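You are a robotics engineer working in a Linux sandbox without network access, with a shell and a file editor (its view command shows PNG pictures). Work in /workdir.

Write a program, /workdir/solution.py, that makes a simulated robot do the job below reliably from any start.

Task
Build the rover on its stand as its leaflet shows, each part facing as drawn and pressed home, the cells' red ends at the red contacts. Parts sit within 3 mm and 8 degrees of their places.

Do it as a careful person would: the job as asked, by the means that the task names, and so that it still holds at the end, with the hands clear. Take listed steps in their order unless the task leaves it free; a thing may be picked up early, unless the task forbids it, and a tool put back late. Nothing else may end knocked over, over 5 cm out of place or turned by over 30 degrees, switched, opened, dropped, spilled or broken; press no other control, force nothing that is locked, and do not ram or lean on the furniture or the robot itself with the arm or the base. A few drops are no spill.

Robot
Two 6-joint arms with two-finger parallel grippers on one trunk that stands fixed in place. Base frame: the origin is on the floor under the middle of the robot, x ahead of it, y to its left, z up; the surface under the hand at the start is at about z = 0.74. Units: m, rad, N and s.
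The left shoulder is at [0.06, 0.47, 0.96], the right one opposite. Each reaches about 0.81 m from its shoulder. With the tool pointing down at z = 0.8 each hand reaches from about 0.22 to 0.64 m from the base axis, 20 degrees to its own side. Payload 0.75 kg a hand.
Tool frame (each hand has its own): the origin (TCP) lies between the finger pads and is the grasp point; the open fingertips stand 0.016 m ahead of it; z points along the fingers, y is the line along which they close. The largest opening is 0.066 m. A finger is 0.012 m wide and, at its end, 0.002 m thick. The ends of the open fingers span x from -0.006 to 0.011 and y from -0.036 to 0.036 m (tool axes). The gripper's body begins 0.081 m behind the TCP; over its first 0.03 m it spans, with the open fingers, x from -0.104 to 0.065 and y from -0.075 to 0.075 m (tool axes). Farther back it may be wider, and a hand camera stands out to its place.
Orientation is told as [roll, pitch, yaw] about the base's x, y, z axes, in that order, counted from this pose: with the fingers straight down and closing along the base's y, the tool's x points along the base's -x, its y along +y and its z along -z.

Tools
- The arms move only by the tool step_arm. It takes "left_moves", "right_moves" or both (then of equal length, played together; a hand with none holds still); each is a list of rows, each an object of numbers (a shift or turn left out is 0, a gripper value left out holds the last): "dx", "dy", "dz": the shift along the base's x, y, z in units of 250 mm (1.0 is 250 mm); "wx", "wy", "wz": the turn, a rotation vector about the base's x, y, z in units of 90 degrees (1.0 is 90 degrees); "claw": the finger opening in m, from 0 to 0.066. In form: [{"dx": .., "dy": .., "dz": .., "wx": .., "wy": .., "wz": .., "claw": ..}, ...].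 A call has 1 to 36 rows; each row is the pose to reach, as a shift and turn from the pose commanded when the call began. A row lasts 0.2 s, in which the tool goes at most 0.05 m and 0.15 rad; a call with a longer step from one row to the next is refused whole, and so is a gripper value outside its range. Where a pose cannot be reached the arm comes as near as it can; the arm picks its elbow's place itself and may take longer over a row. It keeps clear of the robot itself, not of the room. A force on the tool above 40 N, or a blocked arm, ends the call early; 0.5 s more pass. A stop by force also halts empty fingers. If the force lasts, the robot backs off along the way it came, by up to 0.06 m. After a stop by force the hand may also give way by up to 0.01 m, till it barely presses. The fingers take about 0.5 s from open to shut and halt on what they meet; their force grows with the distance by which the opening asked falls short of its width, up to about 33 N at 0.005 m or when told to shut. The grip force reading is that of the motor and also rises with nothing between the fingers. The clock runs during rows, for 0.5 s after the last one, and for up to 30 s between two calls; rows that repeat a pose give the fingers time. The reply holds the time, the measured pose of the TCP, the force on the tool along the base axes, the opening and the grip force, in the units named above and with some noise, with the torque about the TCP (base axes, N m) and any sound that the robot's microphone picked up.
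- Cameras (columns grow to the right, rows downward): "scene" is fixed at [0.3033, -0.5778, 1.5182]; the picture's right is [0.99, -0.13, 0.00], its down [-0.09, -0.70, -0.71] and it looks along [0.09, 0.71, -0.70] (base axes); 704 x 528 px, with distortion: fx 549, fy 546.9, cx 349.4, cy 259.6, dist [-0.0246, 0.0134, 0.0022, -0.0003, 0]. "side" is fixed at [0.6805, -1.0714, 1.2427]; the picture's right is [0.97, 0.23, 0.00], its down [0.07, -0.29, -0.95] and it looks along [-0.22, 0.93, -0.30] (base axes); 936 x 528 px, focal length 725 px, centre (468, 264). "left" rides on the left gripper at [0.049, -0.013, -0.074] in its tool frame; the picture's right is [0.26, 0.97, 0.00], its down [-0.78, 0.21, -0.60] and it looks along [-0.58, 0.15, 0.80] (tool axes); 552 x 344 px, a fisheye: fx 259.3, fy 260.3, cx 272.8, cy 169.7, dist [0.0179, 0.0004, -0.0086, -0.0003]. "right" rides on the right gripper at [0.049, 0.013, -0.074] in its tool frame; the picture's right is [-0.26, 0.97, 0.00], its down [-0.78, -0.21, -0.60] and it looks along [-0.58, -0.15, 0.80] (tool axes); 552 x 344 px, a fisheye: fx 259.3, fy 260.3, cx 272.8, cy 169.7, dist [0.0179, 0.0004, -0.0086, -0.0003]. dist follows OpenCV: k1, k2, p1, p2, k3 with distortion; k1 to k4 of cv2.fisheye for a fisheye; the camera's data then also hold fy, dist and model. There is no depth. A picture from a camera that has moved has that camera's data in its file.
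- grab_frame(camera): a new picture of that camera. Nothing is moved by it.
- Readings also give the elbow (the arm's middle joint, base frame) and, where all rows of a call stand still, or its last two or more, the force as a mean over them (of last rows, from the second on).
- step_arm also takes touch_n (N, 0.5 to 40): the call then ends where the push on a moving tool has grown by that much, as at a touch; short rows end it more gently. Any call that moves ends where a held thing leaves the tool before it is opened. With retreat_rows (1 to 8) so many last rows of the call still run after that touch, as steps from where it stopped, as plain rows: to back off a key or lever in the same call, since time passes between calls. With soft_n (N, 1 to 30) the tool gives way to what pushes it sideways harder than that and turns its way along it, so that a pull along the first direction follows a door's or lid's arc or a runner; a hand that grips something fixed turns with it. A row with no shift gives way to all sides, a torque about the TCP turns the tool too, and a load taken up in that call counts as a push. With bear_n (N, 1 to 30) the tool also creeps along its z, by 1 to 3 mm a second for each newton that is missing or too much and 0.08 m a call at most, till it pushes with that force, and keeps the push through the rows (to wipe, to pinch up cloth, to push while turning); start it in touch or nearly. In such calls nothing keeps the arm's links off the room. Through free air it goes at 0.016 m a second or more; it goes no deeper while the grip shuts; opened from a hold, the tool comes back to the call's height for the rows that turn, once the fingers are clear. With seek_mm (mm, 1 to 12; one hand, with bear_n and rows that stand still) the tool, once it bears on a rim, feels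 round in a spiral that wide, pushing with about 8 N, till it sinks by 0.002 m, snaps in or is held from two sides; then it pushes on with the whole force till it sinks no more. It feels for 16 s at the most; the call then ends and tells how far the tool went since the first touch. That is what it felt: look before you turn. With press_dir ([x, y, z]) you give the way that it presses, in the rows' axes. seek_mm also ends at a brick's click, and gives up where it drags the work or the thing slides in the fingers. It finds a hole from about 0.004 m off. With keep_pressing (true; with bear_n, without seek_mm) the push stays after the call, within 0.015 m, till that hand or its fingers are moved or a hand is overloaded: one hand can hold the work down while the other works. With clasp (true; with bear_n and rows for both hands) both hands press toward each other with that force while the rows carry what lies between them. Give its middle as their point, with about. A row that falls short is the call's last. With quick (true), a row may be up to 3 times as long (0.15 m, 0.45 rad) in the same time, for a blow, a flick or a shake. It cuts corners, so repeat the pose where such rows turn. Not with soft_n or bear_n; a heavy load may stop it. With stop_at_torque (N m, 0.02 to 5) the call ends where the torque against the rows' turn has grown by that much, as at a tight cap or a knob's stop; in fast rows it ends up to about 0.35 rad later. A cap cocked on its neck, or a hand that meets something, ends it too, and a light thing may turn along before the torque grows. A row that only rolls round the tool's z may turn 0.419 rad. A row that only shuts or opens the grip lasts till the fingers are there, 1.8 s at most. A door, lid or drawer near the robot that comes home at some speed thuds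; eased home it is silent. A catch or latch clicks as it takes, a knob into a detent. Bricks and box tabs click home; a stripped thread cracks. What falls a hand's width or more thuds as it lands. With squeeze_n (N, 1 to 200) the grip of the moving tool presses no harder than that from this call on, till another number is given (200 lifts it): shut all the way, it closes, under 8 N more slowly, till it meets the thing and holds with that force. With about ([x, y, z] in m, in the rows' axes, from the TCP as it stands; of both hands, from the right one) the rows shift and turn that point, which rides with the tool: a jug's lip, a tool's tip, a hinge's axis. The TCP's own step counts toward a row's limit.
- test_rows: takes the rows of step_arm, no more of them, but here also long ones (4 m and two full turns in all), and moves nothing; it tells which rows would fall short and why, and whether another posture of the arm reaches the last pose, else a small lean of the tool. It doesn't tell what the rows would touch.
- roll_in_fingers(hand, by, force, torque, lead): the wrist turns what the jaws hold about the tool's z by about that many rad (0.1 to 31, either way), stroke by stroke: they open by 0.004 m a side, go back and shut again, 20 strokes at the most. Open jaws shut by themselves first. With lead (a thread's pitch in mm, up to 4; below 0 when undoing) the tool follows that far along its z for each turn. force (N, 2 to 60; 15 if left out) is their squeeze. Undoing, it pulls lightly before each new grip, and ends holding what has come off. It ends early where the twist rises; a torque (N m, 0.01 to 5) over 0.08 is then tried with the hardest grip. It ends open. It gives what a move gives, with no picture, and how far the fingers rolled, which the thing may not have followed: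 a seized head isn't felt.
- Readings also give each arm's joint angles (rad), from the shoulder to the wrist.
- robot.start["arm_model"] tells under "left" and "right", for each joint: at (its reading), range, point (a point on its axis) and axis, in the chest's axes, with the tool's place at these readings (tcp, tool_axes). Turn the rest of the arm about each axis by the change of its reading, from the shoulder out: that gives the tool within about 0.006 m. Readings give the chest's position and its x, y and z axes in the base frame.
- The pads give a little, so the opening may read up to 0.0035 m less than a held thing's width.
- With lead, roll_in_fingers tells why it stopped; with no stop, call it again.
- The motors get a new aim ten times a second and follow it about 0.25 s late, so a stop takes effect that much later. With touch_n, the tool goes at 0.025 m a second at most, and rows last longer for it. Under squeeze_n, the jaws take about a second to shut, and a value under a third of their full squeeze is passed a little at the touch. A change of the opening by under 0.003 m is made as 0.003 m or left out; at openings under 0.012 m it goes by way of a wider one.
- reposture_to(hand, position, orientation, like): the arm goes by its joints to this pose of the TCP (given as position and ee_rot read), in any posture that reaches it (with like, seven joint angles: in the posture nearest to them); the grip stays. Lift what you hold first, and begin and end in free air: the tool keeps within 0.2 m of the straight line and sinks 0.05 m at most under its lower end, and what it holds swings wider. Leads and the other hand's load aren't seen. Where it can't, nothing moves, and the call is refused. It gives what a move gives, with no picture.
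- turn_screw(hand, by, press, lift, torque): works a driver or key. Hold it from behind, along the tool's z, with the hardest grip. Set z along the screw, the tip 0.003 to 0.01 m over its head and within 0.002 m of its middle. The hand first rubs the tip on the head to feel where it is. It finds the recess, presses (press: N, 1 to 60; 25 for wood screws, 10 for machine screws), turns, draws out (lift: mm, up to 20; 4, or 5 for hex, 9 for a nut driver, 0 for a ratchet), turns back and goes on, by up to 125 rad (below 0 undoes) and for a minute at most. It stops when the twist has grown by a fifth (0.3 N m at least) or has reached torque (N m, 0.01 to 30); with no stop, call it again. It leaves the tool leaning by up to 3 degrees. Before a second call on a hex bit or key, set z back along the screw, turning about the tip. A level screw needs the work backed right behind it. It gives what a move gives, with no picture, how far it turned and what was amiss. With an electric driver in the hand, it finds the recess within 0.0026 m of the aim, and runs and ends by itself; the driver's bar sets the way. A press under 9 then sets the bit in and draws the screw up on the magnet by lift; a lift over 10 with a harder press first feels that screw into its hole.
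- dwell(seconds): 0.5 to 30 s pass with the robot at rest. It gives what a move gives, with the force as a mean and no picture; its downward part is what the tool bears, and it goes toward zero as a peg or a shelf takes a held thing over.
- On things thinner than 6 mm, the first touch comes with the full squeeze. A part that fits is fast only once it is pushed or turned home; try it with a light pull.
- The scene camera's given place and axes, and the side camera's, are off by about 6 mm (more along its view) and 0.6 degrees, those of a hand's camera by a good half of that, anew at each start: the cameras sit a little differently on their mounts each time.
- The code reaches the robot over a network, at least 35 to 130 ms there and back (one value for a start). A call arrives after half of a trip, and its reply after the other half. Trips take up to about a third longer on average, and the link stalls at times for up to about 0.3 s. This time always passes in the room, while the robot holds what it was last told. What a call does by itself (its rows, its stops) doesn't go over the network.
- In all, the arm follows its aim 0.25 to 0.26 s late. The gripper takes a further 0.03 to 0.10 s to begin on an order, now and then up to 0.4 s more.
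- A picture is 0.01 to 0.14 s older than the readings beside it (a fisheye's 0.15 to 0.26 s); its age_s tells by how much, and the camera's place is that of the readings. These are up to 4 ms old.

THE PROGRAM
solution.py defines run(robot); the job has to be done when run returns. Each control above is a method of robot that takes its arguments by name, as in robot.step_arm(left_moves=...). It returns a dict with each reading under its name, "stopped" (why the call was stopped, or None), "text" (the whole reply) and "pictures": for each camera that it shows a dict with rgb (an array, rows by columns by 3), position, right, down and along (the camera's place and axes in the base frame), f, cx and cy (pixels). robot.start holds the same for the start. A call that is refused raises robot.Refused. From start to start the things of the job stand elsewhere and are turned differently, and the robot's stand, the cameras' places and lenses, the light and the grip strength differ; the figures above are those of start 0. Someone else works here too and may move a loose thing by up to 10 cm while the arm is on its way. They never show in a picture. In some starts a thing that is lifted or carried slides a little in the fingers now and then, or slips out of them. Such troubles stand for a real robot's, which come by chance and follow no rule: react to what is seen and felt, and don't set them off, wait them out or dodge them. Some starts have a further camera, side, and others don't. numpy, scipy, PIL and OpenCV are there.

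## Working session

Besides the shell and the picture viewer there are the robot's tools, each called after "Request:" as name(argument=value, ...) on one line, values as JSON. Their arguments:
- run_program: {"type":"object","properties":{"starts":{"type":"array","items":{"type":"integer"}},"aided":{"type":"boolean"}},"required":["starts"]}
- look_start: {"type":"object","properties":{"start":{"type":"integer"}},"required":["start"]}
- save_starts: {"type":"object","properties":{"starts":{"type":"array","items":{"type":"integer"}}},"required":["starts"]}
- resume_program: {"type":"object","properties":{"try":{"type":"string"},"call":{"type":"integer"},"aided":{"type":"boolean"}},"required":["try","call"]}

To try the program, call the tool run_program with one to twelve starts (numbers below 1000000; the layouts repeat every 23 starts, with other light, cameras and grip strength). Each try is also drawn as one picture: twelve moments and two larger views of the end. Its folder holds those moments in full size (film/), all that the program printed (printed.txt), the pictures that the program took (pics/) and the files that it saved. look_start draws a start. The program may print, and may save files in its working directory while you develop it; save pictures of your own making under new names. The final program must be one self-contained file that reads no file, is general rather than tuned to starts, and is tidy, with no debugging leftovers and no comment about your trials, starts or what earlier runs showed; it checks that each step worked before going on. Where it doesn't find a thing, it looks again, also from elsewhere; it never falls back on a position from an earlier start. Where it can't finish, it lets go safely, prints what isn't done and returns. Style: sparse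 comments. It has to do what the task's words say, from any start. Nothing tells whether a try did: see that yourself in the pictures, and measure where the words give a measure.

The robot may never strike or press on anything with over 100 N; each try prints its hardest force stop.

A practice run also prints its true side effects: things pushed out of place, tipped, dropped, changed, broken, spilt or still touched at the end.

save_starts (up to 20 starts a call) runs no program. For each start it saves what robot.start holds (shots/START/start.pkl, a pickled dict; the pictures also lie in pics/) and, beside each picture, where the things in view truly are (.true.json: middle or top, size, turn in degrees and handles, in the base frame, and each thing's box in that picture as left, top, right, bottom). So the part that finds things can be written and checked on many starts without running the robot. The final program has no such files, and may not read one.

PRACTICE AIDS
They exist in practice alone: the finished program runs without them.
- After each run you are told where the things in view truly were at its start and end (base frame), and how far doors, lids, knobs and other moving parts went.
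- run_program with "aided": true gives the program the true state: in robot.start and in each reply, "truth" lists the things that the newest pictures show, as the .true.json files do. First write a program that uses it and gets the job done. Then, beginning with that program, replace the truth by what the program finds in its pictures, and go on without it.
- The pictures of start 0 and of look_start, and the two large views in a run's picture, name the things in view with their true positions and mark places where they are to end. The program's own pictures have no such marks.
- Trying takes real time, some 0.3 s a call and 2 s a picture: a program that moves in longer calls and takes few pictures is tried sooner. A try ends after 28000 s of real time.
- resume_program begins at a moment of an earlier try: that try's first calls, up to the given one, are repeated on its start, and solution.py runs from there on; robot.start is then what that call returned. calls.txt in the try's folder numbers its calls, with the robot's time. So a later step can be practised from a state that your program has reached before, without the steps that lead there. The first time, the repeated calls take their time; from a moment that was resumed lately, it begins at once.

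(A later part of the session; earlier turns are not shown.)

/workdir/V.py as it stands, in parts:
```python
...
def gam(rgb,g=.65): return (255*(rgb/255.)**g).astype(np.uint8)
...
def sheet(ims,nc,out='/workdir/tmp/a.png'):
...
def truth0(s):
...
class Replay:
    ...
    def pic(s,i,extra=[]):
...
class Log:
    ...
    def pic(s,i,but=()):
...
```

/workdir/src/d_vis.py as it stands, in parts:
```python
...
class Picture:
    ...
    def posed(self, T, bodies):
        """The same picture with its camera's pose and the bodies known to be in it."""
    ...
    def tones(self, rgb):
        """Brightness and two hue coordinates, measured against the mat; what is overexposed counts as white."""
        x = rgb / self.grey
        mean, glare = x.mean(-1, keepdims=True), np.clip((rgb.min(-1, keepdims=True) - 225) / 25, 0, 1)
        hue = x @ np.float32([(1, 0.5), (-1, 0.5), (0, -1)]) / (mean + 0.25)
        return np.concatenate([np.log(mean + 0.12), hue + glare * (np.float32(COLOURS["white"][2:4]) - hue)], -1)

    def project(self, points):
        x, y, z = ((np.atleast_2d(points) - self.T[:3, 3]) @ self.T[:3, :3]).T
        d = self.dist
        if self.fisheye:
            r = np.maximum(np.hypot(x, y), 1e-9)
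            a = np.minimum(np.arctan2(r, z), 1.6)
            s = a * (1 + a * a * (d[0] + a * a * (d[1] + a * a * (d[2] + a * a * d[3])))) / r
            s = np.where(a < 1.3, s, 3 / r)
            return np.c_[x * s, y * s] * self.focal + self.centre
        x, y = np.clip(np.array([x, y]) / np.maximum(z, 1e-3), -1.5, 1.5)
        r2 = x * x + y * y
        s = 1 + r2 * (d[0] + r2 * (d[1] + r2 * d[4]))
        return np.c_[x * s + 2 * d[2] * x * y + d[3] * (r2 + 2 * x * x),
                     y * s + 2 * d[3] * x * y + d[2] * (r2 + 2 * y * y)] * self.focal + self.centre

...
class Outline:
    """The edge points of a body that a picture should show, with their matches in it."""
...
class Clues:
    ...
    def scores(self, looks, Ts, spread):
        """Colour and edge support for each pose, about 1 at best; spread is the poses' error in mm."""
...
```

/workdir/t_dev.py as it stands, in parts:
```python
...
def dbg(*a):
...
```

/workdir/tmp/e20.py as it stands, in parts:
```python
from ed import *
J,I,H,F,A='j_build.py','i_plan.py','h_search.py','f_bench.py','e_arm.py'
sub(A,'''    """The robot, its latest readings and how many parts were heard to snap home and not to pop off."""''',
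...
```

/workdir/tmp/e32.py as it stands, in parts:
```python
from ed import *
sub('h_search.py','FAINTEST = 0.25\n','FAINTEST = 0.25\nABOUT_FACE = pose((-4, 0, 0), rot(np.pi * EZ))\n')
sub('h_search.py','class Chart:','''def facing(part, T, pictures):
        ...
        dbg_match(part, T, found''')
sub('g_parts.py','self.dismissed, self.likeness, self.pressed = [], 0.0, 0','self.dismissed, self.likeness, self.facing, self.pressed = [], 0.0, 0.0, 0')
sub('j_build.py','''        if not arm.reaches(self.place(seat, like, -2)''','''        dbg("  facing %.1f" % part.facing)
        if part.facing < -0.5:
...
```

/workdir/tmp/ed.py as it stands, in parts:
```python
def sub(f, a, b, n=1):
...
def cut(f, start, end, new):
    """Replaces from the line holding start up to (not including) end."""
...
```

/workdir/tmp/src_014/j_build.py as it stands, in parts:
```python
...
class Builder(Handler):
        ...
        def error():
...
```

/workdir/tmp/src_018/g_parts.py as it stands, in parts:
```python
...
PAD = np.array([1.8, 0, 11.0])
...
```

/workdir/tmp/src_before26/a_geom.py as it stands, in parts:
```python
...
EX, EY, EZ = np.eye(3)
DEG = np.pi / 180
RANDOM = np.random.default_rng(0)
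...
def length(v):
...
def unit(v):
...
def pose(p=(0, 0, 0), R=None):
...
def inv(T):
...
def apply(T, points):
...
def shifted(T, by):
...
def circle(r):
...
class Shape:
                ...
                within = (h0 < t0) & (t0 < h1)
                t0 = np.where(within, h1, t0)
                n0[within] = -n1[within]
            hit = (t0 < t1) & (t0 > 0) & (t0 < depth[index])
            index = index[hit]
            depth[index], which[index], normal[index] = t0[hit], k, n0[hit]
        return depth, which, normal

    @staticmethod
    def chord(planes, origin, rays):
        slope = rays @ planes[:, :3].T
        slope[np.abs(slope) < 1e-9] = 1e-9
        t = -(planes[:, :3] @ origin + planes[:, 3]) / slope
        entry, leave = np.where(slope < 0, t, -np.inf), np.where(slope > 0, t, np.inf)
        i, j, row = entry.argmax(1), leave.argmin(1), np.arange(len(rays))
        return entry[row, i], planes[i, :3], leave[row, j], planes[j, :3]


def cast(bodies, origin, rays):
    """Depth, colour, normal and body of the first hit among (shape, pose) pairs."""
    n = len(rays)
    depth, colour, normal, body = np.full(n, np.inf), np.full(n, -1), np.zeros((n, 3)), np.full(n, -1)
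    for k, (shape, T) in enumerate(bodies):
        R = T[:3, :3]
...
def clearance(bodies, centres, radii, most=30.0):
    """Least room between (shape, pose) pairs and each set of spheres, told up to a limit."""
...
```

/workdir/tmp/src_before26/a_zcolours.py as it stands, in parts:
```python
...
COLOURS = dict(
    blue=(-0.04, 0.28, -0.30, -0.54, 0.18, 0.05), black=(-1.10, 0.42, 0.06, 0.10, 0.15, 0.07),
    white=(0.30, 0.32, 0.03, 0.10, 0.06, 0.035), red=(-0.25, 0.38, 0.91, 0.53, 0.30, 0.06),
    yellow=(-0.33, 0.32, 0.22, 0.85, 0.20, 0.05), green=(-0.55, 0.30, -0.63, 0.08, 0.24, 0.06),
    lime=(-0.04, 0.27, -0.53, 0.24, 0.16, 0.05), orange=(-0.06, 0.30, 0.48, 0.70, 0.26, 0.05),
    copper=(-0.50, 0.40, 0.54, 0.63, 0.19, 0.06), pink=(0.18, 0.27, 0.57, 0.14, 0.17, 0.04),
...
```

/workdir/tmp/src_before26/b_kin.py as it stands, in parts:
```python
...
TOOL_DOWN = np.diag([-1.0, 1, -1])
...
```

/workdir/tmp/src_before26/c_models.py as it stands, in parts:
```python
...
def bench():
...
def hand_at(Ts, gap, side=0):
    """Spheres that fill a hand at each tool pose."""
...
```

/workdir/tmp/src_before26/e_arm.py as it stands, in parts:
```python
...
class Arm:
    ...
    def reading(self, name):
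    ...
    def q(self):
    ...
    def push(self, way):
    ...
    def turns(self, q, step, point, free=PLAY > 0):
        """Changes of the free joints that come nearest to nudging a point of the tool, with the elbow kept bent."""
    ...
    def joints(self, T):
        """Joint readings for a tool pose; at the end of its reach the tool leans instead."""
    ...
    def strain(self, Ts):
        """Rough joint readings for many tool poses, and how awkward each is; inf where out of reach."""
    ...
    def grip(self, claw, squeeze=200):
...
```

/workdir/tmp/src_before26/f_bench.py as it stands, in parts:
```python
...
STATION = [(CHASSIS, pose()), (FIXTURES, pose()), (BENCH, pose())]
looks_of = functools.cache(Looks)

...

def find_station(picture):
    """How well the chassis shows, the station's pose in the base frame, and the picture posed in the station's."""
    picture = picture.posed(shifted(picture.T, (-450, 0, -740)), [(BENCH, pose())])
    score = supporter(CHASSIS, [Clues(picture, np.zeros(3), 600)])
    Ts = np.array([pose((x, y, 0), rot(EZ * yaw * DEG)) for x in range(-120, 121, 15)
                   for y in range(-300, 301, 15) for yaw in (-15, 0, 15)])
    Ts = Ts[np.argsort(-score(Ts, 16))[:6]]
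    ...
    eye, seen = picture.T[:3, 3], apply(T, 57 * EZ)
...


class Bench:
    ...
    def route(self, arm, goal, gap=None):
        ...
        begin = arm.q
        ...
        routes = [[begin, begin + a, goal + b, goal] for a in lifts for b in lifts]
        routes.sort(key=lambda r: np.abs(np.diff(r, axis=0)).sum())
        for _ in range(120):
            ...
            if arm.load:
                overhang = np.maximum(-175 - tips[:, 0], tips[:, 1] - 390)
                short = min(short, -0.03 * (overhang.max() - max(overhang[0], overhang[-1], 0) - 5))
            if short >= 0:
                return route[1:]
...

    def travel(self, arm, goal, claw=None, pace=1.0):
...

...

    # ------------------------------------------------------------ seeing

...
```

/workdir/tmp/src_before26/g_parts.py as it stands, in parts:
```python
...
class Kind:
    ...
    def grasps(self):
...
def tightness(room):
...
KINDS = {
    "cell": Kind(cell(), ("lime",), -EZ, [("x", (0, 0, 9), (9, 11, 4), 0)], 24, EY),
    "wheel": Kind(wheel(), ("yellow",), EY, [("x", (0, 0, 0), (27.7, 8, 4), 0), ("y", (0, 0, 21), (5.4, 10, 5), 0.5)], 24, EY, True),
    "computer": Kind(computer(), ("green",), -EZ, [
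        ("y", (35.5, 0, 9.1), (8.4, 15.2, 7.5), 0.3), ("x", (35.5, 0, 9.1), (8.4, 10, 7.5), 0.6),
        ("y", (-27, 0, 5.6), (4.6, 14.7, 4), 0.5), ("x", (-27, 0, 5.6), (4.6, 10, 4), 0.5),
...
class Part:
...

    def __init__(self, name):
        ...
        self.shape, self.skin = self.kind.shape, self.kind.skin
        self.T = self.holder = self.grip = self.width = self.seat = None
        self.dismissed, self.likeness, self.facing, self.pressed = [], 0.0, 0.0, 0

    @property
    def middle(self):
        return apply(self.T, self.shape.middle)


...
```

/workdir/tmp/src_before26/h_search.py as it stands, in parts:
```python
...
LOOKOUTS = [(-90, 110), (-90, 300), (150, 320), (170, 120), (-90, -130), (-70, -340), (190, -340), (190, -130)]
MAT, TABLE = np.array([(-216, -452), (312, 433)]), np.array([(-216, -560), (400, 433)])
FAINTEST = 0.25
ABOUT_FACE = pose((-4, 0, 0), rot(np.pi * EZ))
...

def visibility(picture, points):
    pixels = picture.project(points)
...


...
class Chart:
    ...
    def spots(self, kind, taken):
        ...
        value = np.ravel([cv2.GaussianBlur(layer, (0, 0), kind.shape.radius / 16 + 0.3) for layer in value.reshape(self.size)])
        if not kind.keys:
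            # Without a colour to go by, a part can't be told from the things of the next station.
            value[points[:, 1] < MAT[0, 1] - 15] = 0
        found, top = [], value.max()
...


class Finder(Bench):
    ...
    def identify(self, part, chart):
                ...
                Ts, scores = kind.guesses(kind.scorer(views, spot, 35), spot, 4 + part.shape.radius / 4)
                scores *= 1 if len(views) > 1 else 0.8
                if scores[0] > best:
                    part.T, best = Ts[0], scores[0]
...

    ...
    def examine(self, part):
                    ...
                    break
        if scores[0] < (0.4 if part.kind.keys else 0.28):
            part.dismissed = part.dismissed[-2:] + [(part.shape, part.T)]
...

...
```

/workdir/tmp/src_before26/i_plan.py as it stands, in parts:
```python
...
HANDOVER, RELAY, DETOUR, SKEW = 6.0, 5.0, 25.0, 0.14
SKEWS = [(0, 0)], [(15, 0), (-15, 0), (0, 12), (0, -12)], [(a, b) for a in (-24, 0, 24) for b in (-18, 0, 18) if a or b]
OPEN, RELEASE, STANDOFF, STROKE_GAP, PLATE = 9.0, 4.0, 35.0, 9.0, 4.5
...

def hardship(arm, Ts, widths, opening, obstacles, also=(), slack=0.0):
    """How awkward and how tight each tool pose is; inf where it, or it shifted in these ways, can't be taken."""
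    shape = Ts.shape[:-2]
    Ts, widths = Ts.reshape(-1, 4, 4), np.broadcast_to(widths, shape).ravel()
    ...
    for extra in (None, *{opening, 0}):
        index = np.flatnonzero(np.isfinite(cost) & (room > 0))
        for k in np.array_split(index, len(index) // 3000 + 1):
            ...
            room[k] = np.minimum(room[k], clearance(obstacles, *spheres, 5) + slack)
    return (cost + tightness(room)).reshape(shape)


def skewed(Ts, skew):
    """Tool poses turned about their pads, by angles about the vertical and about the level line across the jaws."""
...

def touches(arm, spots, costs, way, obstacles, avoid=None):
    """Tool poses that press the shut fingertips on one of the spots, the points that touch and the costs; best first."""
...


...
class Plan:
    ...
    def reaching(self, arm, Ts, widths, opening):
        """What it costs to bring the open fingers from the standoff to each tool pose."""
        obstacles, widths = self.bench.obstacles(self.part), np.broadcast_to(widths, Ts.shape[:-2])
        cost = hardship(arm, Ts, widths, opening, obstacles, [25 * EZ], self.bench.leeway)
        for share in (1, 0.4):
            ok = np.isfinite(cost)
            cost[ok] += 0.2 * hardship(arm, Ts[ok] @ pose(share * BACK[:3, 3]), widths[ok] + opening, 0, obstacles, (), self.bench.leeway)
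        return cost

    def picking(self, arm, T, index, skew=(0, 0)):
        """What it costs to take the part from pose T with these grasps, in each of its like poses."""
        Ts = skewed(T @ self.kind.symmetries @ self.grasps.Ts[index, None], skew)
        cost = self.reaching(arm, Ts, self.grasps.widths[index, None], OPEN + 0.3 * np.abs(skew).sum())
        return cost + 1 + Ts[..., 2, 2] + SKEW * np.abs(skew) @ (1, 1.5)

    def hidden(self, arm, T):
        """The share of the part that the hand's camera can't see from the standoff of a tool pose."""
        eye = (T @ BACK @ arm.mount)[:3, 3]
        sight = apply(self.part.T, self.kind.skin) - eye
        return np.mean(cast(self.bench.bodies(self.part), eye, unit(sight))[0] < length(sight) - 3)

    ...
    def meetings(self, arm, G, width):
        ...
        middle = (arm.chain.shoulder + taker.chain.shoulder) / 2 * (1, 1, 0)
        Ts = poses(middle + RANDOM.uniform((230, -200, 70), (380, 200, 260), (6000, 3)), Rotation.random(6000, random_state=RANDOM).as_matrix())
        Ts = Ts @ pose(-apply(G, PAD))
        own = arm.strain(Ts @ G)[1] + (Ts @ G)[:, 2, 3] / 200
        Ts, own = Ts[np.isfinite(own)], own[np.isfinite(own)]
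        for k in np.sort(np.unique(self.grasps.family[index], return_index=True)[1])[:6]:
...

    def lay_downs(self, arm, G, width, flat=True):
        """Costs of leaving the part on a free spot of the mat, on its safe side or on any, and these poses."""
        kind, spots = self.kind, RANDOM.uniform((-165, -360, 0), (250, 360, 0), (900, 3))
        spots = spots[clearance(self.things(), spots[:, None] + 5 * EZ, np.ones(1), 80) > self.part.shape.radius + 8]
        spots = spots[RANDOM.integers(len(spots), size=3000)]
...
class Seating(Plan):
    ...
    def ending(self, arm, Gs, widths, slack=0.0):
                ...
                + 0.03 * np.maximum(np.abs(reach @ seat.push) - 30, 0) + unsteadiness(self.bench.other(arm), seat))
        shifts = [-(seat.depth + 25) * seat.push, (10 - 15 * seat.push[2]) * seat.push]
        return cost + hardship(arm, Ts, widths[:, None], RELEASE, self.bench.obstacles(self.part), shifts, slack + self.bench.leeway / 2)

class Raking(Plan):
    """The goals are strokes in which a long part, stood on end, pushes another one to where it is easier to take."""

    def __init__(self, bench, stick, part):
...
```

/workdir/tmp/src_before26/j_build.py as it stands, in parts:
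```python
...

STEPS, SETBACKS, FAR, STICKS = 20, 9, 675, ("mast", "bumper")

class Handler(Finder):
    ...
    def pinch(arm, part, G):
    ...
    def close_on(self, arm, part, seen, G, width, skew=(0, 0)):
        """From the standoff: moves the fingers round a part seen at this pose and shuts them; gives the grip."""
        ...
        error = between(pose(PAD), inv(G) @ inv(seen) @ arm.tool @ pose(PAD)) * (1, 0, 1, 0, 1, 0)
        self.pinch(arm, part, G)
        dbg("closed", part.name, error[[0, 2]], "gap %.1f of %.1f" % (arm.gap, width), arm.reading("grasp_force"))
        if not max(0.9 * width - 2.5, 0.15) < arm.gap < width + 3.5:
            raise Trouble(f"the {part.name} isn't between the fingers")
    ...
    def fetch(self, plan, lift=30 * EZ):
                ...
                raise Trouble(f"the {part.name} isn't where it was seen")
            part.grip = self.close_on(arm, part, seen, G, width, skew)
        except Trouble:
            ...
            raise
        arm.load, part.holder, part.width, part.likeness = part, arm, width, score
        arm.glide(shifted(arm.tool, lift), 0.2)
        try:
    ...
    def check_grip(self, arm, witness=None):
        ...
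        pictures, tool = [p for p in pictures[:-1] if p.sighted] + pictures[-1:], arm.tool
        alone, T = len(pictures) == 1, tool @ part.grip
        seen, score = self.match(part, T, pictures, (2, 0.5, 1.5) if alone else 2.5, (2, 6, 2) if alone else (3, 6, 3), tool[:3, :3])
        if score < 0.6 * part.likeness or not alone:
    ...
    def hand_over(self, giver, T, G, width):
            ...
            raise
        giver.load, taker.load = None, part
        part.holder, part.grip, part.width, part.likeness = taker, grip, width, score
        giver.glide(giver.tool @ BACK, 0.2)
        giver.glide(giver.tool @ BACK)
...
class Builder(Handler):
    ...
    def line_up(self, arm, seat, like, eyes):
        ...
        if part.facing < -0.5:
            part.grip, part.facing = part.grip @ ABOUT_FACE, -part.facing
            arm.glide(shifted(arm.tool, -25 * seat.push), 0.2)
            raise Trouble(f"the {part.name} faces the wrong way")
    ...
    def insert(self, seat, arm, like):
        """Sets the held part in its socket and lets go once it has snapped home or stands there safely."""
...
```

```bash
cd /workdir/tmp; python - <<'E'
from ed import *
# 1 tones
cut('d_vis.py','        x = rgb / self.grey\n','    def project(', '''        x = rgb / self.grey
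        mean = x.mean(-1, keepdims=True)
        light, hue = np.log(mean + 0.12), x @ np.float32([(1, 0.5), (-1, 0.5), (0, -1)]) / (mean + 0.25)
        glare = np.minimum((rgb.mean(-1, keepdims=True) - 205) / 25, (light - 0.2) / 0.1).clip(0, 1)
        glare = glare * np.exp(-(hue * hue).sum(-1, keepdims=True) / 0.02)
        return np.concatenate([light, hue + glare * (np.float32(COLOURS["white"][2:4]) - hue)], -1)

''')
# 2 off-mat
sub('h_search.py','''        if not kind.keys:
            # Without''','''        value[(np.abs(points[:, 1]) > 398) | (points[:, 0] < -192)] *= 0.35
        if not kind.keys:
            # Without''')
sub('h_search.py','''            value[points[:, 1] < MAT[0, 1] - 15] = 0''','''            value[next_door(points)] = 0''')
sub('h_search.py','''def visibility(picture, points):''','''def next_door(points):
    return points[..., 1] < MAT[0, 1] - 10


def visibility(picture, points):''')
sub('h_search.py','''                scores *= 1 if len(views) > 1 else 0.8
''','''                scores *= (1 if len(views) > 1 else 0.8) * (0.5 if next_door(spot) else 1)
''')
sub('h_search.py','''        if scores[0] < (0.4 if part.kind.keys else 0.28):''','''        if scores[0] < (0.85 if next_door(spot) else 0.4 if part.kind.keys else 0.28):''')
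# 3 leeway
cut('i_plan.py','def hardship(','    shape = Ts.shape','''def hardship(arm, Ts, widths, opening, obstacles, also=(), slack=0.0, leeway=0.0):
    """How awkward and how tight each tool pose is; inf where it, or it shifted in these ways, can't be taken.

    The hand may seem to overlap things by slack for nothing, and by leeway more at a price."""
''')
sub('i_plan.py','np.isfinite(cost) & (room > 0))','np.isfinite(cost) & (room > -leeway))')
sub('i_plan.py','    return (cost + tightness(room)).reshape(shape)','    return (cost + tightness(room + leeway) + 4 * np.maximum(0.2 - room, 0)).reshape(shape)')
sub('i_plan.py','[25 * EZ], self.bench.leeway)','[25 * EZ], leeway=self.bench.leeway)')
sub('i_plan.py','0, obstacles, (), self.bench.leeway)','0, obstacles, leeway=self.bench.leeway)')
# 4 seating
cut('i_plan.py','        shifts = [-(seat.depth + 25)','\n\nclass Raking','''        if not self.kind.round:
            # A camera that looks straight down the part can't tell how it leans.
            sight = unit(apply(goal, self.kind.tip) - (Ts @ arm.mount)[..., :3, 3])
            cost += 2 * np.exp(-(np.arccos(np.clip(sight @ seat.push, -1, 1)) / (18 * DEG)) ** 2)
        obstacles, leeway, widths = self.bench.obstacles(self.part), self.bench.leeway / 2, np.broadcast_to(widths[:, None], cost.shape)
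        shifts = [-(seat.depth + 25) * seat.push, (10 - 15 * seat.push[2]) * seat.push]
        cost += hardship(arm, Ts, widths, RELEASE, obstacles, shifts, slack, leeway)
        for share in (1, 0.5):
            ok = np.isfinite(cost)
            cost[ok] += 0.1 * hardship(arm, pose(share * shifts[0]) @ Ts[ok], widths[ok], 0, obstacles, (), slack - share, leeway)
        return cost
''')
# 6 skews
sub('i_plan.py','[(a, b) for a in (-24, 0, 24) for b in (-18, 0, 18) if a or b]','[(24, 0), (-24, 0), (0, 18), (0, -18)]')
cut('i_plan.py','        Ts = skewed(T @ self.kind.symmetries','    def hidden(','''        Ts = skewed(T @ self.kind.symmetries @ self.grasps.Ts[index, None], skew)
        widths, opening = np.broadcast_to(self.grasps.widths[index, None], Ts.shape[:2]), OPEN + 0.3 * np.abs(skew).sum()
        cost = self.reaching(arm, Ts, widths, opening)
        if any(skew):
            ok = np.isfinite(cost)
            cost[ok] += misfit([(self.part.shape, T)], Ts[ok], widths[ok], opening)
        return cost + 1 + Ts[..., 2, 2] + SKEW * np.abs(skew) @ (1, 1.5)

''')
sub('i_plan.py','''def touches(arm,''','''def misfit(body, Ts, widths, opening):
    """What it costs that skewed fingers close beside a body rather than on it; inf where they don't go round it."""
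    miss = 0
    for side in (-1, 1):
        pads = (Ts[:, :3, :3] @ (PAD + np.outer(side * (widths / 2 - 1), EY))[..., None])[..., 0] + Ts[:, :3, 3]
        miss = np.maximum(miss, clearance(body, pads[:, None], np.zeros(1), 10))
    free = clearance(body, *hand_at(Ts, widths + opening), 3) > 0.5
    return np.where(free & (miss < 4), (miss / 2) ** 2, np.inf)


def touches(arm,''')
sub('j_build.py','''        self.pinch(arm, part, G)
        dbg("closed", part.name, error[[0, 2]], "gap %.1f of %.1f" % (arm.gap, width), arm.reading("grasp_force"))
''','''        if any(skew):
            arm.grip(0, 12)
        if not any(skew) or width - 4 < arm.gap < width + 6:
            self.pinch(arm, part, G)
        dbg("closed", part.name, error[[0, 2]], "gap %.1f of %.1f" % (arm.gap, width), arm.reading("grasp_force"))
''')
# 5 centring
sub('g_parts.py','self.T = self.holder = self.grip = self.width = self.seat = None','self.T = self.holder = self.grip = self.width = self.pinched = self.seat = None')
sub('g_parts.py','''    @property
    def middle(self):''','''    def taken(self, arm, grip, width, likeness):
        arm.load, self.holder, self.grip, self.width, self.likeness = self, arm, grip, width, likeness
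        self.pinched = apply(inv(grip), PAD)

    @property
    def middle(self):''')
sub('j_build.py','''            part.grip = self.close_on(arm, part, seen, G, width, skew)''','''            part.taken(arm, self.close_on(arm, part, seen, G, width, skew), width, score)''')
sub('j_build.py','''        arm.load, part.holder, part.width, part.likeness = part, arm, width, score
''','')
sub('j_build.py','''        giver.load, taker.load = None, part
        part.holder, part.grip, part.width, part.likeness = taker, grip, width, score
''','''        giver.load = None
        part.taken(taker, grip, width, score)
''')
sub('j_build.py','''        alone, T = len(pictures) == 1, tool @ part.grip
''','''        alone, T = len(pictures) == 1, tool @ shifted(part.grip, -apply(part.grip, part.pinched) * EY)
''')
sub('j_build.py','''            part.grip, part.facing = part.grip @ ABOUT_FACE, -part.facing
''','''            part.grip, part.pinched, part.facing = part.grip @ ABOUT_FACE, apply(ABOUT_FACE, part.pinched), -part.facing
''')
# 7 slips
sub('i_plan.py','(230, -200, 70), (380, 200, 260), (6000, 3)','(230, -200, 70), (480, 200, 240), (6000, 3)')
sub('i_plan.py','''        Ts = Ts @ pose(-apply(G, PAD))
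        own = arm.strain(Ts @ G)[1] + (Ts @ G)[:, 2, 3] / 200
''','''        risk, Ts = Ts[:, 2, 3] / 150 + overhang(Ts[:, :3, 3]).clip(0) / 20, Ts @ pose(-apply(G, PAD))
        own = arm.strain(Ts @ G)[1] + risk
''')
sub('f_bench.py','''def find_station(''','''def overhang(points):
    """How far points are beyond those from which a dropped part would stay on the table."""
    return np.maximum(TABLE[0, 0] - points[..., 0], points[..., 1] - TABLE[1, 1]) + 50 + 0.3 * points[..., 2]


def find_station(''')
sub('h_search.py','MAT, TABLE = np.array([(-216, -452), (312, 433)]), np.array([(-216, -560), (400, 433)])\n','')
sub('f_bench.py','looks_of =','MAT, TABLE = np.array([(-216, -452), (312, 433)]), np.array([(-216, -560), (400, 433)])\nlooks_of =')
sub('f_bench.py','''                overhang = np.maximum(-175 - tips[:, 0], tips[:, 1] - 390)
                short = min(short, -0.03 * (overhang.max() - max(overhang[0], overhang[-1], 0) - 5))
''','''                risk = overhang(tips)
                short = min(short, -0.03 * (risk.max() - max(risk[0], risk[-1], 0) - 15))
''')
cut('f_bench.py','    @staticmethod\n    def parked','    # ------------------------------------------------------------ seeing','''    @staticmethod
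    def berth(arm):
        """Where an arm waits: off to its side, or with a load, over the mat."""
        if arm.load:
            return arm.joints(pose((-90, -310 * arm.side, 170), TOOL_DOWN))
        return np.r_[arm.home[:3], 0, arm.home[4], np.clip(arm.q[5], -1.5, 1.5)]

    def parked(self, arm):
        return np.abs(arm.q - self.berth(arm))[:3].max() < 0.15

    def park(self, arm):
        if not self.parked(arm):
            self.travel(arm, self.berth(arm))

''')
sub('i_plan.py','''        kind, spots = self.kind, RANDOM.uniform((-165, -360, 0), (250, 360, 0), (900, 3))
''','''        kind, inset = self.kind, max(self.part.shape.radius - 25, 0)
        spots = RANDOM.uniform((inset - 165, inset - 360, 0), (250, 360 - inset, 0), (900, 3))
''')
# 8 route
sub('f_bench.py','''        routes.sort(key=lambda r''','''        rises = [q + np.clip(arm.turns(q, np.r_[40 * EZ, 0, 0, 0], PAD), -0.3, 0.3) for q in (begin, goal)]
        routes += [[begin, rises[0], rises[0] + a, end + b, end, goal] for a in lifts[:3] for b in lifts[:3] for end in (goal, rises[1])]
        routes.sort(key=lambda r''')
# 9
sub('j_build.py','STEPS, SETBACKS, FAR, STICKS = 20, 9,','STEPS, SETBACKS, FAR, STICKS = 26, 12,')
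E
cd /workdir; sed -n 1,88p src/a_geom.py; python build.py t_dev.py; cat tmp/dd.sh
```

```text
import contextlib
import copy
import functools
import itertools

import cv2
import numpy as np
from scipy.spatial import ConvexHull
from scipy.spatial.transform import Rotation

# Lengths are in millimetres; a pose is a 4 x 4 matrix.
EX, EY, EZ = np.eye(3)
DEG = np.pi / 180
RANDOM = np.random.default_rng(0)


# ---------------------------------------------------------------- poses

def length(v):
    return np.sqrt(np.einsum("...i,...i->...", v, v))


def unit(v):
    v = np.asarray(v, float)
    return v / np.maximum(length(v), 1e-12)[..., None]


def rot(vector):
    return cv2.Rodrigues(np.asarray(vector, float))[0]


def rotvec(R):
    return Rotation.from_matrix(R[:3, :3]).as_rotvec()


def pose(p=(0, 0, 0), R=None):
    T = np.eye(4)
    T[:3, 3] = p
    if R is not None:
        T[:3, :3] = R
    return T


def inv(T):
    return pose(-T[:3, :3].T @ T[:3, 3], T[:3, :3].T)


def apply(T, points):
    return np.asarray(points, float) @ T[:3, :3].T + T[:3, 3]


def shifted(T, by):
    return pose(T[:3, 3] + by, T[:3, :3])


def nudged(T, step):
    """T shifted by step[:3] and turned about its own origin by step[3:]."""
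    return pose(T[:3, 3] + step[:3], rot(step[3:]) @ T[:3, :3])


def between(A, B):
    """The step that nudges A to B."""
    return np.r_[B[:3, 3] - A[:3, 3], rotvec(B[:3, :3] @ A[:3, :3].T)]


def lever(reach):
    """Turns a nudge about one point into the same nudge about a point that far from it."""
    return np.block([[np.eye(3), np.cross(np.eye(3), reach).T], [np.zeros((3, 3)), np.eye(3)]])


def apart(A, B):
    step = between(A, B)
    return np.linalg.norm(step[:3]), np.linalg.norm(step[3:])


def swing(a, b):
    """The smallest rotation that takes direction a to b."""
    a, b = unit(a), unit(b)
    axis = np.cross(a, b)
    if np.linalg.norm(axis) < 1e-9:
        axis = np.cross(a, EX if abs(a[0]) < 0.9 else EY)
    return rot(unit(axis) * np.arccos(np.clip(a @ b, -1, 1)))


# ---------------------------------------------------------------- solids

def rectangle(hx, hy, corner=0.0):
    if not corner:
2877 lines
#!/bin/bash
# dd.sh RUN PIC : dry run into tmp/d_RUN.txt
cd /workdir; OMP_NUM_THREADS=1 timeout 560 python -u tmp/dry.py $1 $2 2>&1 | grep -v "  eyes" | cut -c1-160 > tmp/d_$1.txt
```

```bash
cd /workdir/tmp; python - <<'E'
from ed import *
sub('j_build.py','''        if any(skew):
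            arm.grip(0, 12)
        if not any(skew) or width - 4 < arm.gap < width + 6:
''','''        least = max(0.9 * width - 2.5, 0.15)
        if any(skew):
            arm.grip(0, 12)
        if not any(skew) or least < arm.gap < width + 6:
''')
sub('j_build.py','if not max(0.9 * width - 2.5, 0.15) < arm.gap < width + 3.5:','if not least < arm.gap < width + 3.5:')
E
cd /workdir; cat tmp/dry.py; (time tmp/dd.sh 019_start15 19) 2>&1 | tail -3 & OMP_NUM_THREADS=1 python tmp/sc2.py 025_start91 scanner 2>&1 | tail -12; wait; grep -v "  feel\|  press\|  lift" tmp/d_019_start15.txt | head -120
```

```text
exec(open('/workdir/V.py').read())
np.set_printoptions(precision=1)
QUIET=("lies",'  feel','  press','  eased','grip','watch','closed','peck','slid','after','steady')
B=None
def dbg(*a):
    if not str(a[0]).startswith(QUIET): print('%4.0f'%(B.link.reply['t'] if B else 0),*a)
def dbg_after(*a): pass
class Kin:
    """Rows are followed exactly; the world is an oracle."""
    def __init__(s,b): s.b=b; s.cmd={a.name:a.motors.forward(a.aim) for a in b.arms}; s.r=dict(b.link.reply); s.r['t']=0; s.snap=False; s.want=None
    def step_arm(s,**k):
        r=s.r=dict(s.r); r['stopped']=None; r['text']='heard: snap'*s.snap; s.snap=False
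        for a in s.b.arms:
            h=a.name
            if h+'_moves' in k:
                rows=k[h+'_moves']; assert len(rows)<=36; T0=P=s.cmd[h]; r['t']+=.6+.2*len(rows)
                for w in rows:
                    T=nudged(T0,row_step(w)); d=apart(P,T); assert d[0]<50 and d[1]<.15,d; P=T
                s.cmd[h]=T; qa=a.motors.solve(T)[0]; q=a.q; goal=qa+a.sag(qa+a.sag(qa)); pl=.8*a.play(goal); q=np.clip(q,goal-pl,goal+pl); T=a.motors.forward(q)
                if (qa>JOINT_RANGE[:,1]).any() or (qa<JOINT_RANGE[:,0]).any(): print('LIMIT',h,qa)
                r[h+'_position']=T[:3,3]/1000; r[h+'_ee_rot']=Rotation.from_matrix(T[:3,:3]@TOOL_DOWN).as_euler('xyz'); r[h+"_ft_force"]=r[h+"_torque"]=np.zeros(3)
                if 'claw' in rows[-1]: r[h+'_finger_gap']=rows[-1]['claw'] or (s.want or 0)/1000
        return r
class Seen: sighted=True
class Dry(Builder):
    def look(s,arm,*but): s.link.jolted=False; return Seen
    def examine(s,part): pass
    @staticmethod
    def match(part,T,*a): return T,1.0
    def close_on(s,arm,part,seen,G,width,skew=(0,0)):
        s.link.robot.want=width-.8; g=Builder.close_on(s,arm,part,seen,G,width,skew); s.link.robot.want=None; return g
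    def press(s,arm,*a): s.link.robot.snap=True; arm.grip(None)
def bench_at(run,i=18):
    L,b=bench_from(run,i,Dry)
    for a in b.arms: b.link.reply[a.name+"_ft_force"]=b.link.reply[a.name+"_torque"]=np.zeros(3); a.tare()
    b.link.robot=Kin(b); b.link.reply=b.link.robot.r; return b
if __name__=='__main__':
    B=bench_at(sys.argv[1],int(sys.argv[2]) if len(sys.argv)>2 else 18); t=time.time()
    for seat in SEATS:
        if not any(p.seat is seat for p in B.parts):
            try: B.fill(seat)
            except Trouble as e: print('GAVE UP',e); B.finish()
    print('cpu',time.time()-t,'t',B.link.reply['t'])
0.22 w 0.74 [155.74 147.93 138.77]
0.22 w 0.74 [157.12 149.27 139.87]
0.89 w 0.84 [180.09 174.75 167.26]
0.91 w 0.83 [169.36 165.11 159.76]
0.57 w 1.00 [152.24 148.51 142.48]
0.81 w 1.00 [176.47 165.86 156.44]
0.84 w 1.00 [211.69 198.38 186.36]
0.91 w 0.94 [175.27 164.58 154.68]
0.89 w 0.98 [188.86 177.23 165.75]
0.61880944808823
0.6068361662507001 0.616950043162671
[array([-80., -96.,  30.]), array([ 148., -396.,    5.]), array([-144.,  308.,   15.]), array([ -24., -396.,    5.]), array([ 308., -396.,    5.]), array([  48., -396.,    5.])]
real	0m56.129s
user	0m54.786s
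sys	0m1.041s
   0 pick cell left cost 1.5 (0, 0) 18.0 [ 0.  0. -1.] [-0.  -0.  12.6] sunk 0.4 
  13 next cell left [('finish', 0.1)]
  44 pick cell left cost 1.4 (0, 0) 18.0 [ 0. -0. -1.] [ 0.   0.  12.6] sunk 0.4 
  57 next cell left [('finish', 0.0)]
  86 pick fuse right cost 10.0 (0, 0) 20.0 [1. 0. 0.] [-3.6  0.  10. ] sunk 0.0 
 103 next fuse right [('finish', inf), ('hand_over', 8.5)]
 127 next fuse left [('finish', 0.5)]
 150 pick lamp right cost 1.0 (0, 0) 14.0 [ 0.1  0.5 -0.9] [ 0.  0. 17.] sunk 0.1 
 166 next lamp right [('finish', 0.4)]
 190 pick lamp right cost 0.9 (0, 0) 14.0 [ 0.3 -0.4 -0.9] [ 0.  0. 17.] sunk 0.1 
 204 next lamp right [('finish', 0.4)]
 230 pick computer left cost 2.6 (0, 0) 9.2 [ 0. -0. -1.] [-27.   0.   8.] sunk 0.0 
 243 next computer left [('finish', 1.1)]
 270 pick heat sink left cost 0.5 (0, 0) 20.0 [-0.  -0.3 -1. ] [ 0.  0. 13.] sunk -1.0 
 285 next heat sink left [('finish', 0.1)]
 307 pick motor board left cost 11.1 (0, 0) 40.0 [-0.7  0.   0.7] [4.5 0.  8.3] sunk 0.2 
 322 next motor board left [('finish', inf), ('hand_over', 11.5)]
 349 next motor board right [('finish', 1.8)]
 379 pick scanner left cost 0.2 (0, 0) 42.0 [-0.2 -0.1 -1. ] [-0.  0. 19.] sunk 0.3 
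 394 next scanner left [('finish', 0.2)]
 420 pick bumper left cost 0.5 (0, 0) 12.0 [ 0.   0.3 -1. ] [ 0.  0. 17.] sunk 0.3 
 433 next bumper left [('finish', 0.1)]
 454 touch right [ 74.    0.  101.5] [ 0.2  0.8 -0.5] cost 5.2 gap 0.0
 464 hold
 481 pick range sensor left cost 19.6 (0, -12) 45.0 [-1.   0.  -0.3] [ 0.  0. 29.] sunk -0.6 
 497 next range sensor left [('finish', inf), ('hand_over', 16.1), ('set_down', 13.3)]
 513 pick range sensor right cost 8.3 (0, 0) 10.0 [-1.   0.   0.3] [2.3 0.  4.8] sunk -1.5 
 527 next range sensor right [('finish', inf), ('hand_over', 7.9)]
 551 next range sensor left [('finish', 0.4)]
 562 touch right [ 74.    0.  101.5] [ 0.2  0.8 -0.5] cost 3.3 gap 0.0
 571 hold
 590 pick mast right cost 7.6 (0, 0) 34.0 [-1.   0.  -0.3] [-2.  0. 93.] sunk 0.7 
 603 next mast right [('finish', inf), ('hand_over', 8.6)]
 612 !! no free way for the arm
 612 next mast right [('finish', inf), ('hand_over', 8.7)]
 649 next mast left [('finish', 0.9)]
 663   facing 0.0
 680 pick wheel left cost 7.2 (0, 0) 55.4 [ 0.2  0.5 -0.8] [0. 0. 0.] sunk 0.4 
 695 next wheel left [('finish', inf), ('hand_over', 8.1)]
 728 next wheel right [('finish', 0.4)]
 755 pick wheel left cost 2.8 (0, 0) 55.4 [ 0.   0.3 -1. ] [0. 0. 0.] sunk 0.4 
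 767 next wheel left [('finish', 2.5)]
 796 pick wheel left cost 1.2 (0, 0) 55.4 [ 0.  -0.7 -0.7] [0. 0. 0.] sunk 0.4 
 814 next wheel left [('finish', 0.9)]
 847 pick wheel left cost 1.0 (0, 0) 55.4 [ 0.  -0.9 -0.5] [0. 0. 0.] sunk 0.4 
 864 next wheel left [('finish', 0.4)]
cpu 54.31438493728638 t 889.6000000000001
```

```bash
cd /workdir; cat tmp/sc2.py | head -30; for r in 025_start91 025_start70; do (OMP_NUM_THREADS=1 python tmp/ev.py $r 2>&1 | tail -6 | cut -c1-250) & done; wait
```

```text
import sys; sys.path.insert(0,'/workdir')
from V import *
run,name=sys.argv[1:3]
L,b,P=survey_pictures(run); X=true_middles(L,name)[0]; kind=KINDS[name]
C=Chart(P[9:]+P[:9],b.easel,MAT)
for p in b.parts: p.T=None
value=np.zeros(len(C.points))
k=np.argmin(length(C.points-X*(1,1,0)-(0,0,30)))
for picture,(index,pixels,weight) in zip(C.pictures,C.rays):
    h=sample(picture.hint(kind.keys),pixels); value[index]+=weight*np.sqrt(h)
    if k in index: j=np.flatnonzero(index==k)[0]; print('%.2f w %.2f'%(h[j],weight[j]),picture.grey)
value=(value/C.weight)**2*(1-C.points[:,2]/400); print(value[k])
V=np.array([cv2.GaussianBlur(l,(0,0),kind.shape.radius/16+.3) for l in value.reshape(C.size)])
print(V.ravel()[k],V.max())
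sheet([cv2.resize(np.dstack([np.uint8(255*np.sqrt(l/V.max()))]*3),None,fx=3,fy=3) for l in V[:4]],2)
print(C.spots(kind,[]))
025_start70  scanner  [-90. -96.] white  0 1.00 | sat  0 1.00 | edges  2 0.71 | alledges  4 0.72 | we  0 1.00 | se  0 1.00
025_start70  mast     [180. 113.] edges  0 1.00
025_start91  scanner  [-80. -93.] white  0 1.00 | sat  0 1.00 | edges  4 0.75 | alledges  6 0.77 | we  0 1.00 | se  0 1.00
025_start91  mast     [-115. -264.] edges  0 1.00
```

```bash
cd /workdir; grep -n "mast" runs/025_start78/dbg.txt | cut -c1-200 | tail -70
```

```text
277:1290 c784 p212 pick mast right cost 19.5 (0, 12) 34.0 [-1.   0.  -0.3] [-2.  0. 93.] sunk -0.3 
278:1308 c797 p213 closed mast [-0.   0.4] gap 34.6 of 34.0 32.8
279:1310 c799 p214 grip mast 0.51 gap 34.6 [ 0.5 -1.1  1.1 -0.9  0.9  1.4] 
280:1310 c799 p214 next mast right [('stroke', inf), ('set_down', 19.6)]
281:1316 c802 p215 grip mast 0.51 gap 34.6 [-1.9 -0.6 -0.8  1.5 -0.2  0.1] 
282:1331 c814 p217 examine mast [1.  0.7 0.7] [np.float64(0.7209259404231868)] (np.float64(3.5611453370780364), np.float64(0.03307580873948107))
284:1335 c815 p217 pick mast left cost 12.1 (0, 0) 34.0 [-0.7  0.  -0.7] [ 5.9  0.  98. ] sunk 0.8 
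285:1352 c826 p218 closed mast [ 0.1 -0.3] gap 32.9 of 34.0 33.5
286:1354 c828 p219 grip mast 0.78 gap 32.9 [-0.  -0.8  0.3  0.7  0.5 -0.5] 
287:1354 c828 p219 next mast left [('stroke', 10.6), ('hand_over', 25.9), ('set_down', 18.1)]
288:1362 c831 p220 grip mast 1.06 gap 32.9 [-0.5  1.   0.7 -1.2 -0.8 -0.1] 
289:1371 c839 p220 stroke mast left [ 33.6 125.6   0. ] height 4.4
297:1433 c861 p227 grip mast 0.08 gap 0.0 [-1.2  1.9  3.2 -0.7 -5.1  1.8] 
298:1433 c861 p227 !! the mast has slipped out
299:1444 c867 p230 identify mast [-164.  -131.8    5. ] [0.9 0.8] 3
302:1457 c872 p232 rake range sensor [184.9 156.7   7.4] [(None, 25.0), ('mast', 8.0)]
303:1470 c876 p234 examine mast [0.9 0.9 0.7] [np.float64(0.7437400893840048)] (np.float64(7.960234370069368), np.float64(3.1113461174330515))
305:1470 c876 p234 pick mast left cost 8.3 (0, 0) 22.0 [ 0.   0.9 -0.5] [-2.  -8.  98.6] sunk -1.2 
306:1483 c887 p235 closed mast [0.1 0.5] gap 17.3 of 22.0 32.9
307:1487 c889 p235 !! the mast isn't between the fingers
308:1493 c893 p237 examine mast [0.7 0.6 0.5] [np.float64(0.5935708231388276)] (np.float64(8.802130451727578), np.float64(0.12413369820543393))
310:1493 c893 p237 pick mast left cost 7.9 (0, 0) 16.0 [ 0.  -0.7 -0.7] [ 0.   1.7 44.7] sunk -0.3 
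311:1509 c904 p238 closed mast [-0.5 -0.1] gap 15.0 of 16.0 32.7
312:1511 c906 p239 grip mast 0.70 gap 15.0 [-1.6 -0.6  1.2 -1.6 -2.1 -2.2] 
313:1511 c906 p239 next mast left [('stroke', 7.0)]
314:1522 c910 p240 grip mast 0.92 gap 14.8 [ 2.8  0.9 -2.   0.1  4.2  1.5] 
315:1531 c917 p240 stroke mast left [  0. 130.   0.] height -0.6
320:1577 c937 p247 grip mast 0.74 gap 14.8 [ 0.3  0.1 -1.5  0.5  2.2  0.4] 
345:1716 c1033 p264 examine mast [0.6 0.5 0.5] [np.float64(0.4228451617747924)] (np.float64(2.9835450687734544), np.float64(0.13317619255279345))
347:1716 c1033 p264 lies mast 302.5 124.6 0
348:1716 c1033 p264 pick mast left cost 1.9 (0, 0) 16.0 [ 0.  -0.7 -0.7] [ 0.  0. 43.] sunk -2.8 
349:1737 c1046 p265 !! the fingers can't get round the mast
350:1743 c1050 p267 examine mast [0.6 0.5 0.4] [np.float64(0.4939455532615559)] (np.float64(3.2496172782222987), np.float64(0.09719813532194314))
352:1743 c1050 p267 lies mast 302.7 127.0 0
353:1743 c1050 p267 pick mast left cost 2.6 (0, 0) 16.0 [ 0.  -0.9 -0.5] [ 0.  0. 43.] sunk -4.4 
354:1758 c1059 p268 !! the fingers can't get round the mast
355:1764 c1063 p270 examine mast [0.6 0.6 0.5] [np.float64(0.5720026498132758)] (np.float64(3.448693936541315), np.float64(0.022982766082903578))
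356:1768 c1065 p271 examine mast [0.7 0.5 0.4] [np.float64(0.4242711288019567)] (np.float64(3.016802806861215), np.float64(0.059931559379953675))
358:1768 c1065 p271 lies mast 302.8 127.7 0
359:1768 c1065 p271 pick mast left cost 6.1 (0, 0) 16.0 [ 0.  -0.9 -0.5] [ 0.   2.1 56.7] sunk -3.0 
360:1788 c1077 p272 !! the fingers can't get round the mast
361:1793 c1081 p274 examine mast [0.7 0.5 0.5] [np.float64(0.4823569938170734)] (np.float64(2.8087923667947075), np.float64(0.05410564104133975))
363:1793 c1081 p274 lies mast 303.0 127.2 0
364:1793 c1081 p274 pick mast left cost 6.7 (0, 0) 22.0 [ 0.  -0.9 -0.5] [-2.   8.  98.6] sunk -3.0 
365:1815 c1093 p275 closed mast [-0.1  0.5] gap 17.1 of 22.0 33.0
366:1818 c1095 p275 !! the mast isn't between the fingers
367:1823 c1099 p277 examine mast [0.5 0.5 0.4] [np.float64(0.4521748553291111)] (np.float64(6.555511574573403), np.float64(0.0740780981592128))
368:1830 c1102 p278 examine mast [0.5 0.5 0.5] [np.float64(0.4620881623892243)] (np.float64(6.111562720309368), np.float64(0.06230530457226225))
370:1830 c1102 p278 lies mast 308.1 125.9 0
371:1830 c1102 p278 pick mast left cost 7.1 (0, 0) 22.0 [ 0.  -0.9 -0.5] [-2.   8.  98.6] sunk -3.6 
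372:1849 c1113 p279 closed mast [ 0.3 -0.3] gap 16.9 of 22.0 32.9
373:1852 c1115 p279 !! the mast isn't between the fingers
374:1858 c1119 p281 examine mast [0.7 0.6 0.6] [np.float64(0.6052852260990395)] (np.float64(6.597695231295877), np.float64(0.04444671944905574))
376:1858 c1119 p281 lies mast 313.0 124.3 0
377:1858 c1119 p281 pick mast left cost 7.2 (0, 0) 16.0 [ 0.  -0.9 -0.5] [ 0.  0. 43.] sunk -3.8 
378:1874 c1126 p282 !! the fingers can't get round the mast
379:1880 c1130 p284 examine mast [0.7 0.5 0.5] [np.float64(0.5236001899016846)] (np.float64(2.6824979979215677), np.float64(0.012778476666823748))
381:1880 c1130 p284 lies mast 313.1 123.2 0
382:1880 c1130 p284 pick mast left cost 7.4 (0, 0) 34.0 [-1.   0.   0.3] [-2.  0. 93.] sunk -2.9 
383:1898 c1140 p285 closed mast [-1.8 -4. ] gap 32.9 of 34.0 32.8
384:1900 c1142 p286 grip mast 0.84 gap 32.9 [ 2.4  0.7  0.6  1.9 -0.9  0. ] 
385:1900 c1142 p286 next mast left [('finish', inf), ('hand_over', 8.2)]
386:1908 c1145 p287 grip mast 1.05 gap 32.9 [-1.3 -1.1 -3.1 -0.8  2.9 -0.8] 
387:1927 c1157 p288 closed mast [1.3 0.4] gap 12.9 of 13.2 33.0
388:1937 c1163 p289 grip mast 0.87 gap 12.9 [ 5.2  0.5 -1.3 -1.3  5.4 -0.9] 
389:1937 c1163 p289 next mast right [('finish', 1.3)]
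390:1950 c1167 p290 grip mast 0.48 gap 12.9 [-1.2 -0.4  2.9  0.6 -2.6  0.3] 
392:1956 c1171 p292 watch mast 0.49 gap 12.7 [-1.2  0.3 -1.8 -0.4  0.3 -0.1] 
394:1956 c1171 p292 peck mast 0
400:1988 c1203 p295 after mast True 2 0.74 [-0.5 -0.3  0.5] 1.5 w [5.2 2.8] rss 716
```

```bash
cd /workdir; cat > tmp/mv.py <<'E'
import sys; sys.path.insert(0,'/workdir')
from V import *
print([t for t in truth0(0) if 'mast' in t['name']])
ims=[]; K=KINDS['mast']
for run in sys.argv[1:]:
    L=Log(run); C=[]
    for m in L.matches:
        if m['name']=='mast' and m['score']>.6:
            for j,cam in enumerate(m['cam']):
                eye=apply(inv(m['found']),cam[:3,3])-(0,0,88); C.append((abs(unit(eye)[1])-length(eye)/400,m,j))
    for _,m,j in sorted(C,key=lambda c:-c[0])[:2]:
        p=L.pic(m['pic']-(len(m['cam'])-1-j),but=['mast']); p=p.posed(m['cam'][j],[])
        X=apply(m['found'],(-3,0,84)); c=p.project(X)[0]; r=30*p.focal[0]/length(X-p.T[:3,3]); size=400; k=size/(2*r)
        M=np.array([[k,0,size/2-k*c[0]],[0,k,size/2-k*c[1]]]); im=cv2.warpAffine(gam(p.rgb),M,(size,size),flags=cv2.INTER_CUBIC)
        o=Outline(p,K.shape,m['found'],[],1.5)
        for uv in o.pixels@M[:,:2].T+M[:,2]: cv2.circle(im,tuple((uv*16).astype(int)),13,(0,255,0),-1,cv2.LINE_AA,4)
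        ims.append(im)
    del L
sheet(ims,4)
E
OMP_NUM_THREADS=1 python tmp/mv.py 025_start78 025_start72 025_start74 025_start82
```

```text
[{'name': 'camera mast', 'centre': [0.439, -0.124, 0.751], 'size': [0.034, 0.027, 0.102], 'yaw': -9.0, 'tilt': 85, 'foot_top_z': [0.733, 0.769], 'box': [-1, -11, 39, 36]}]
```

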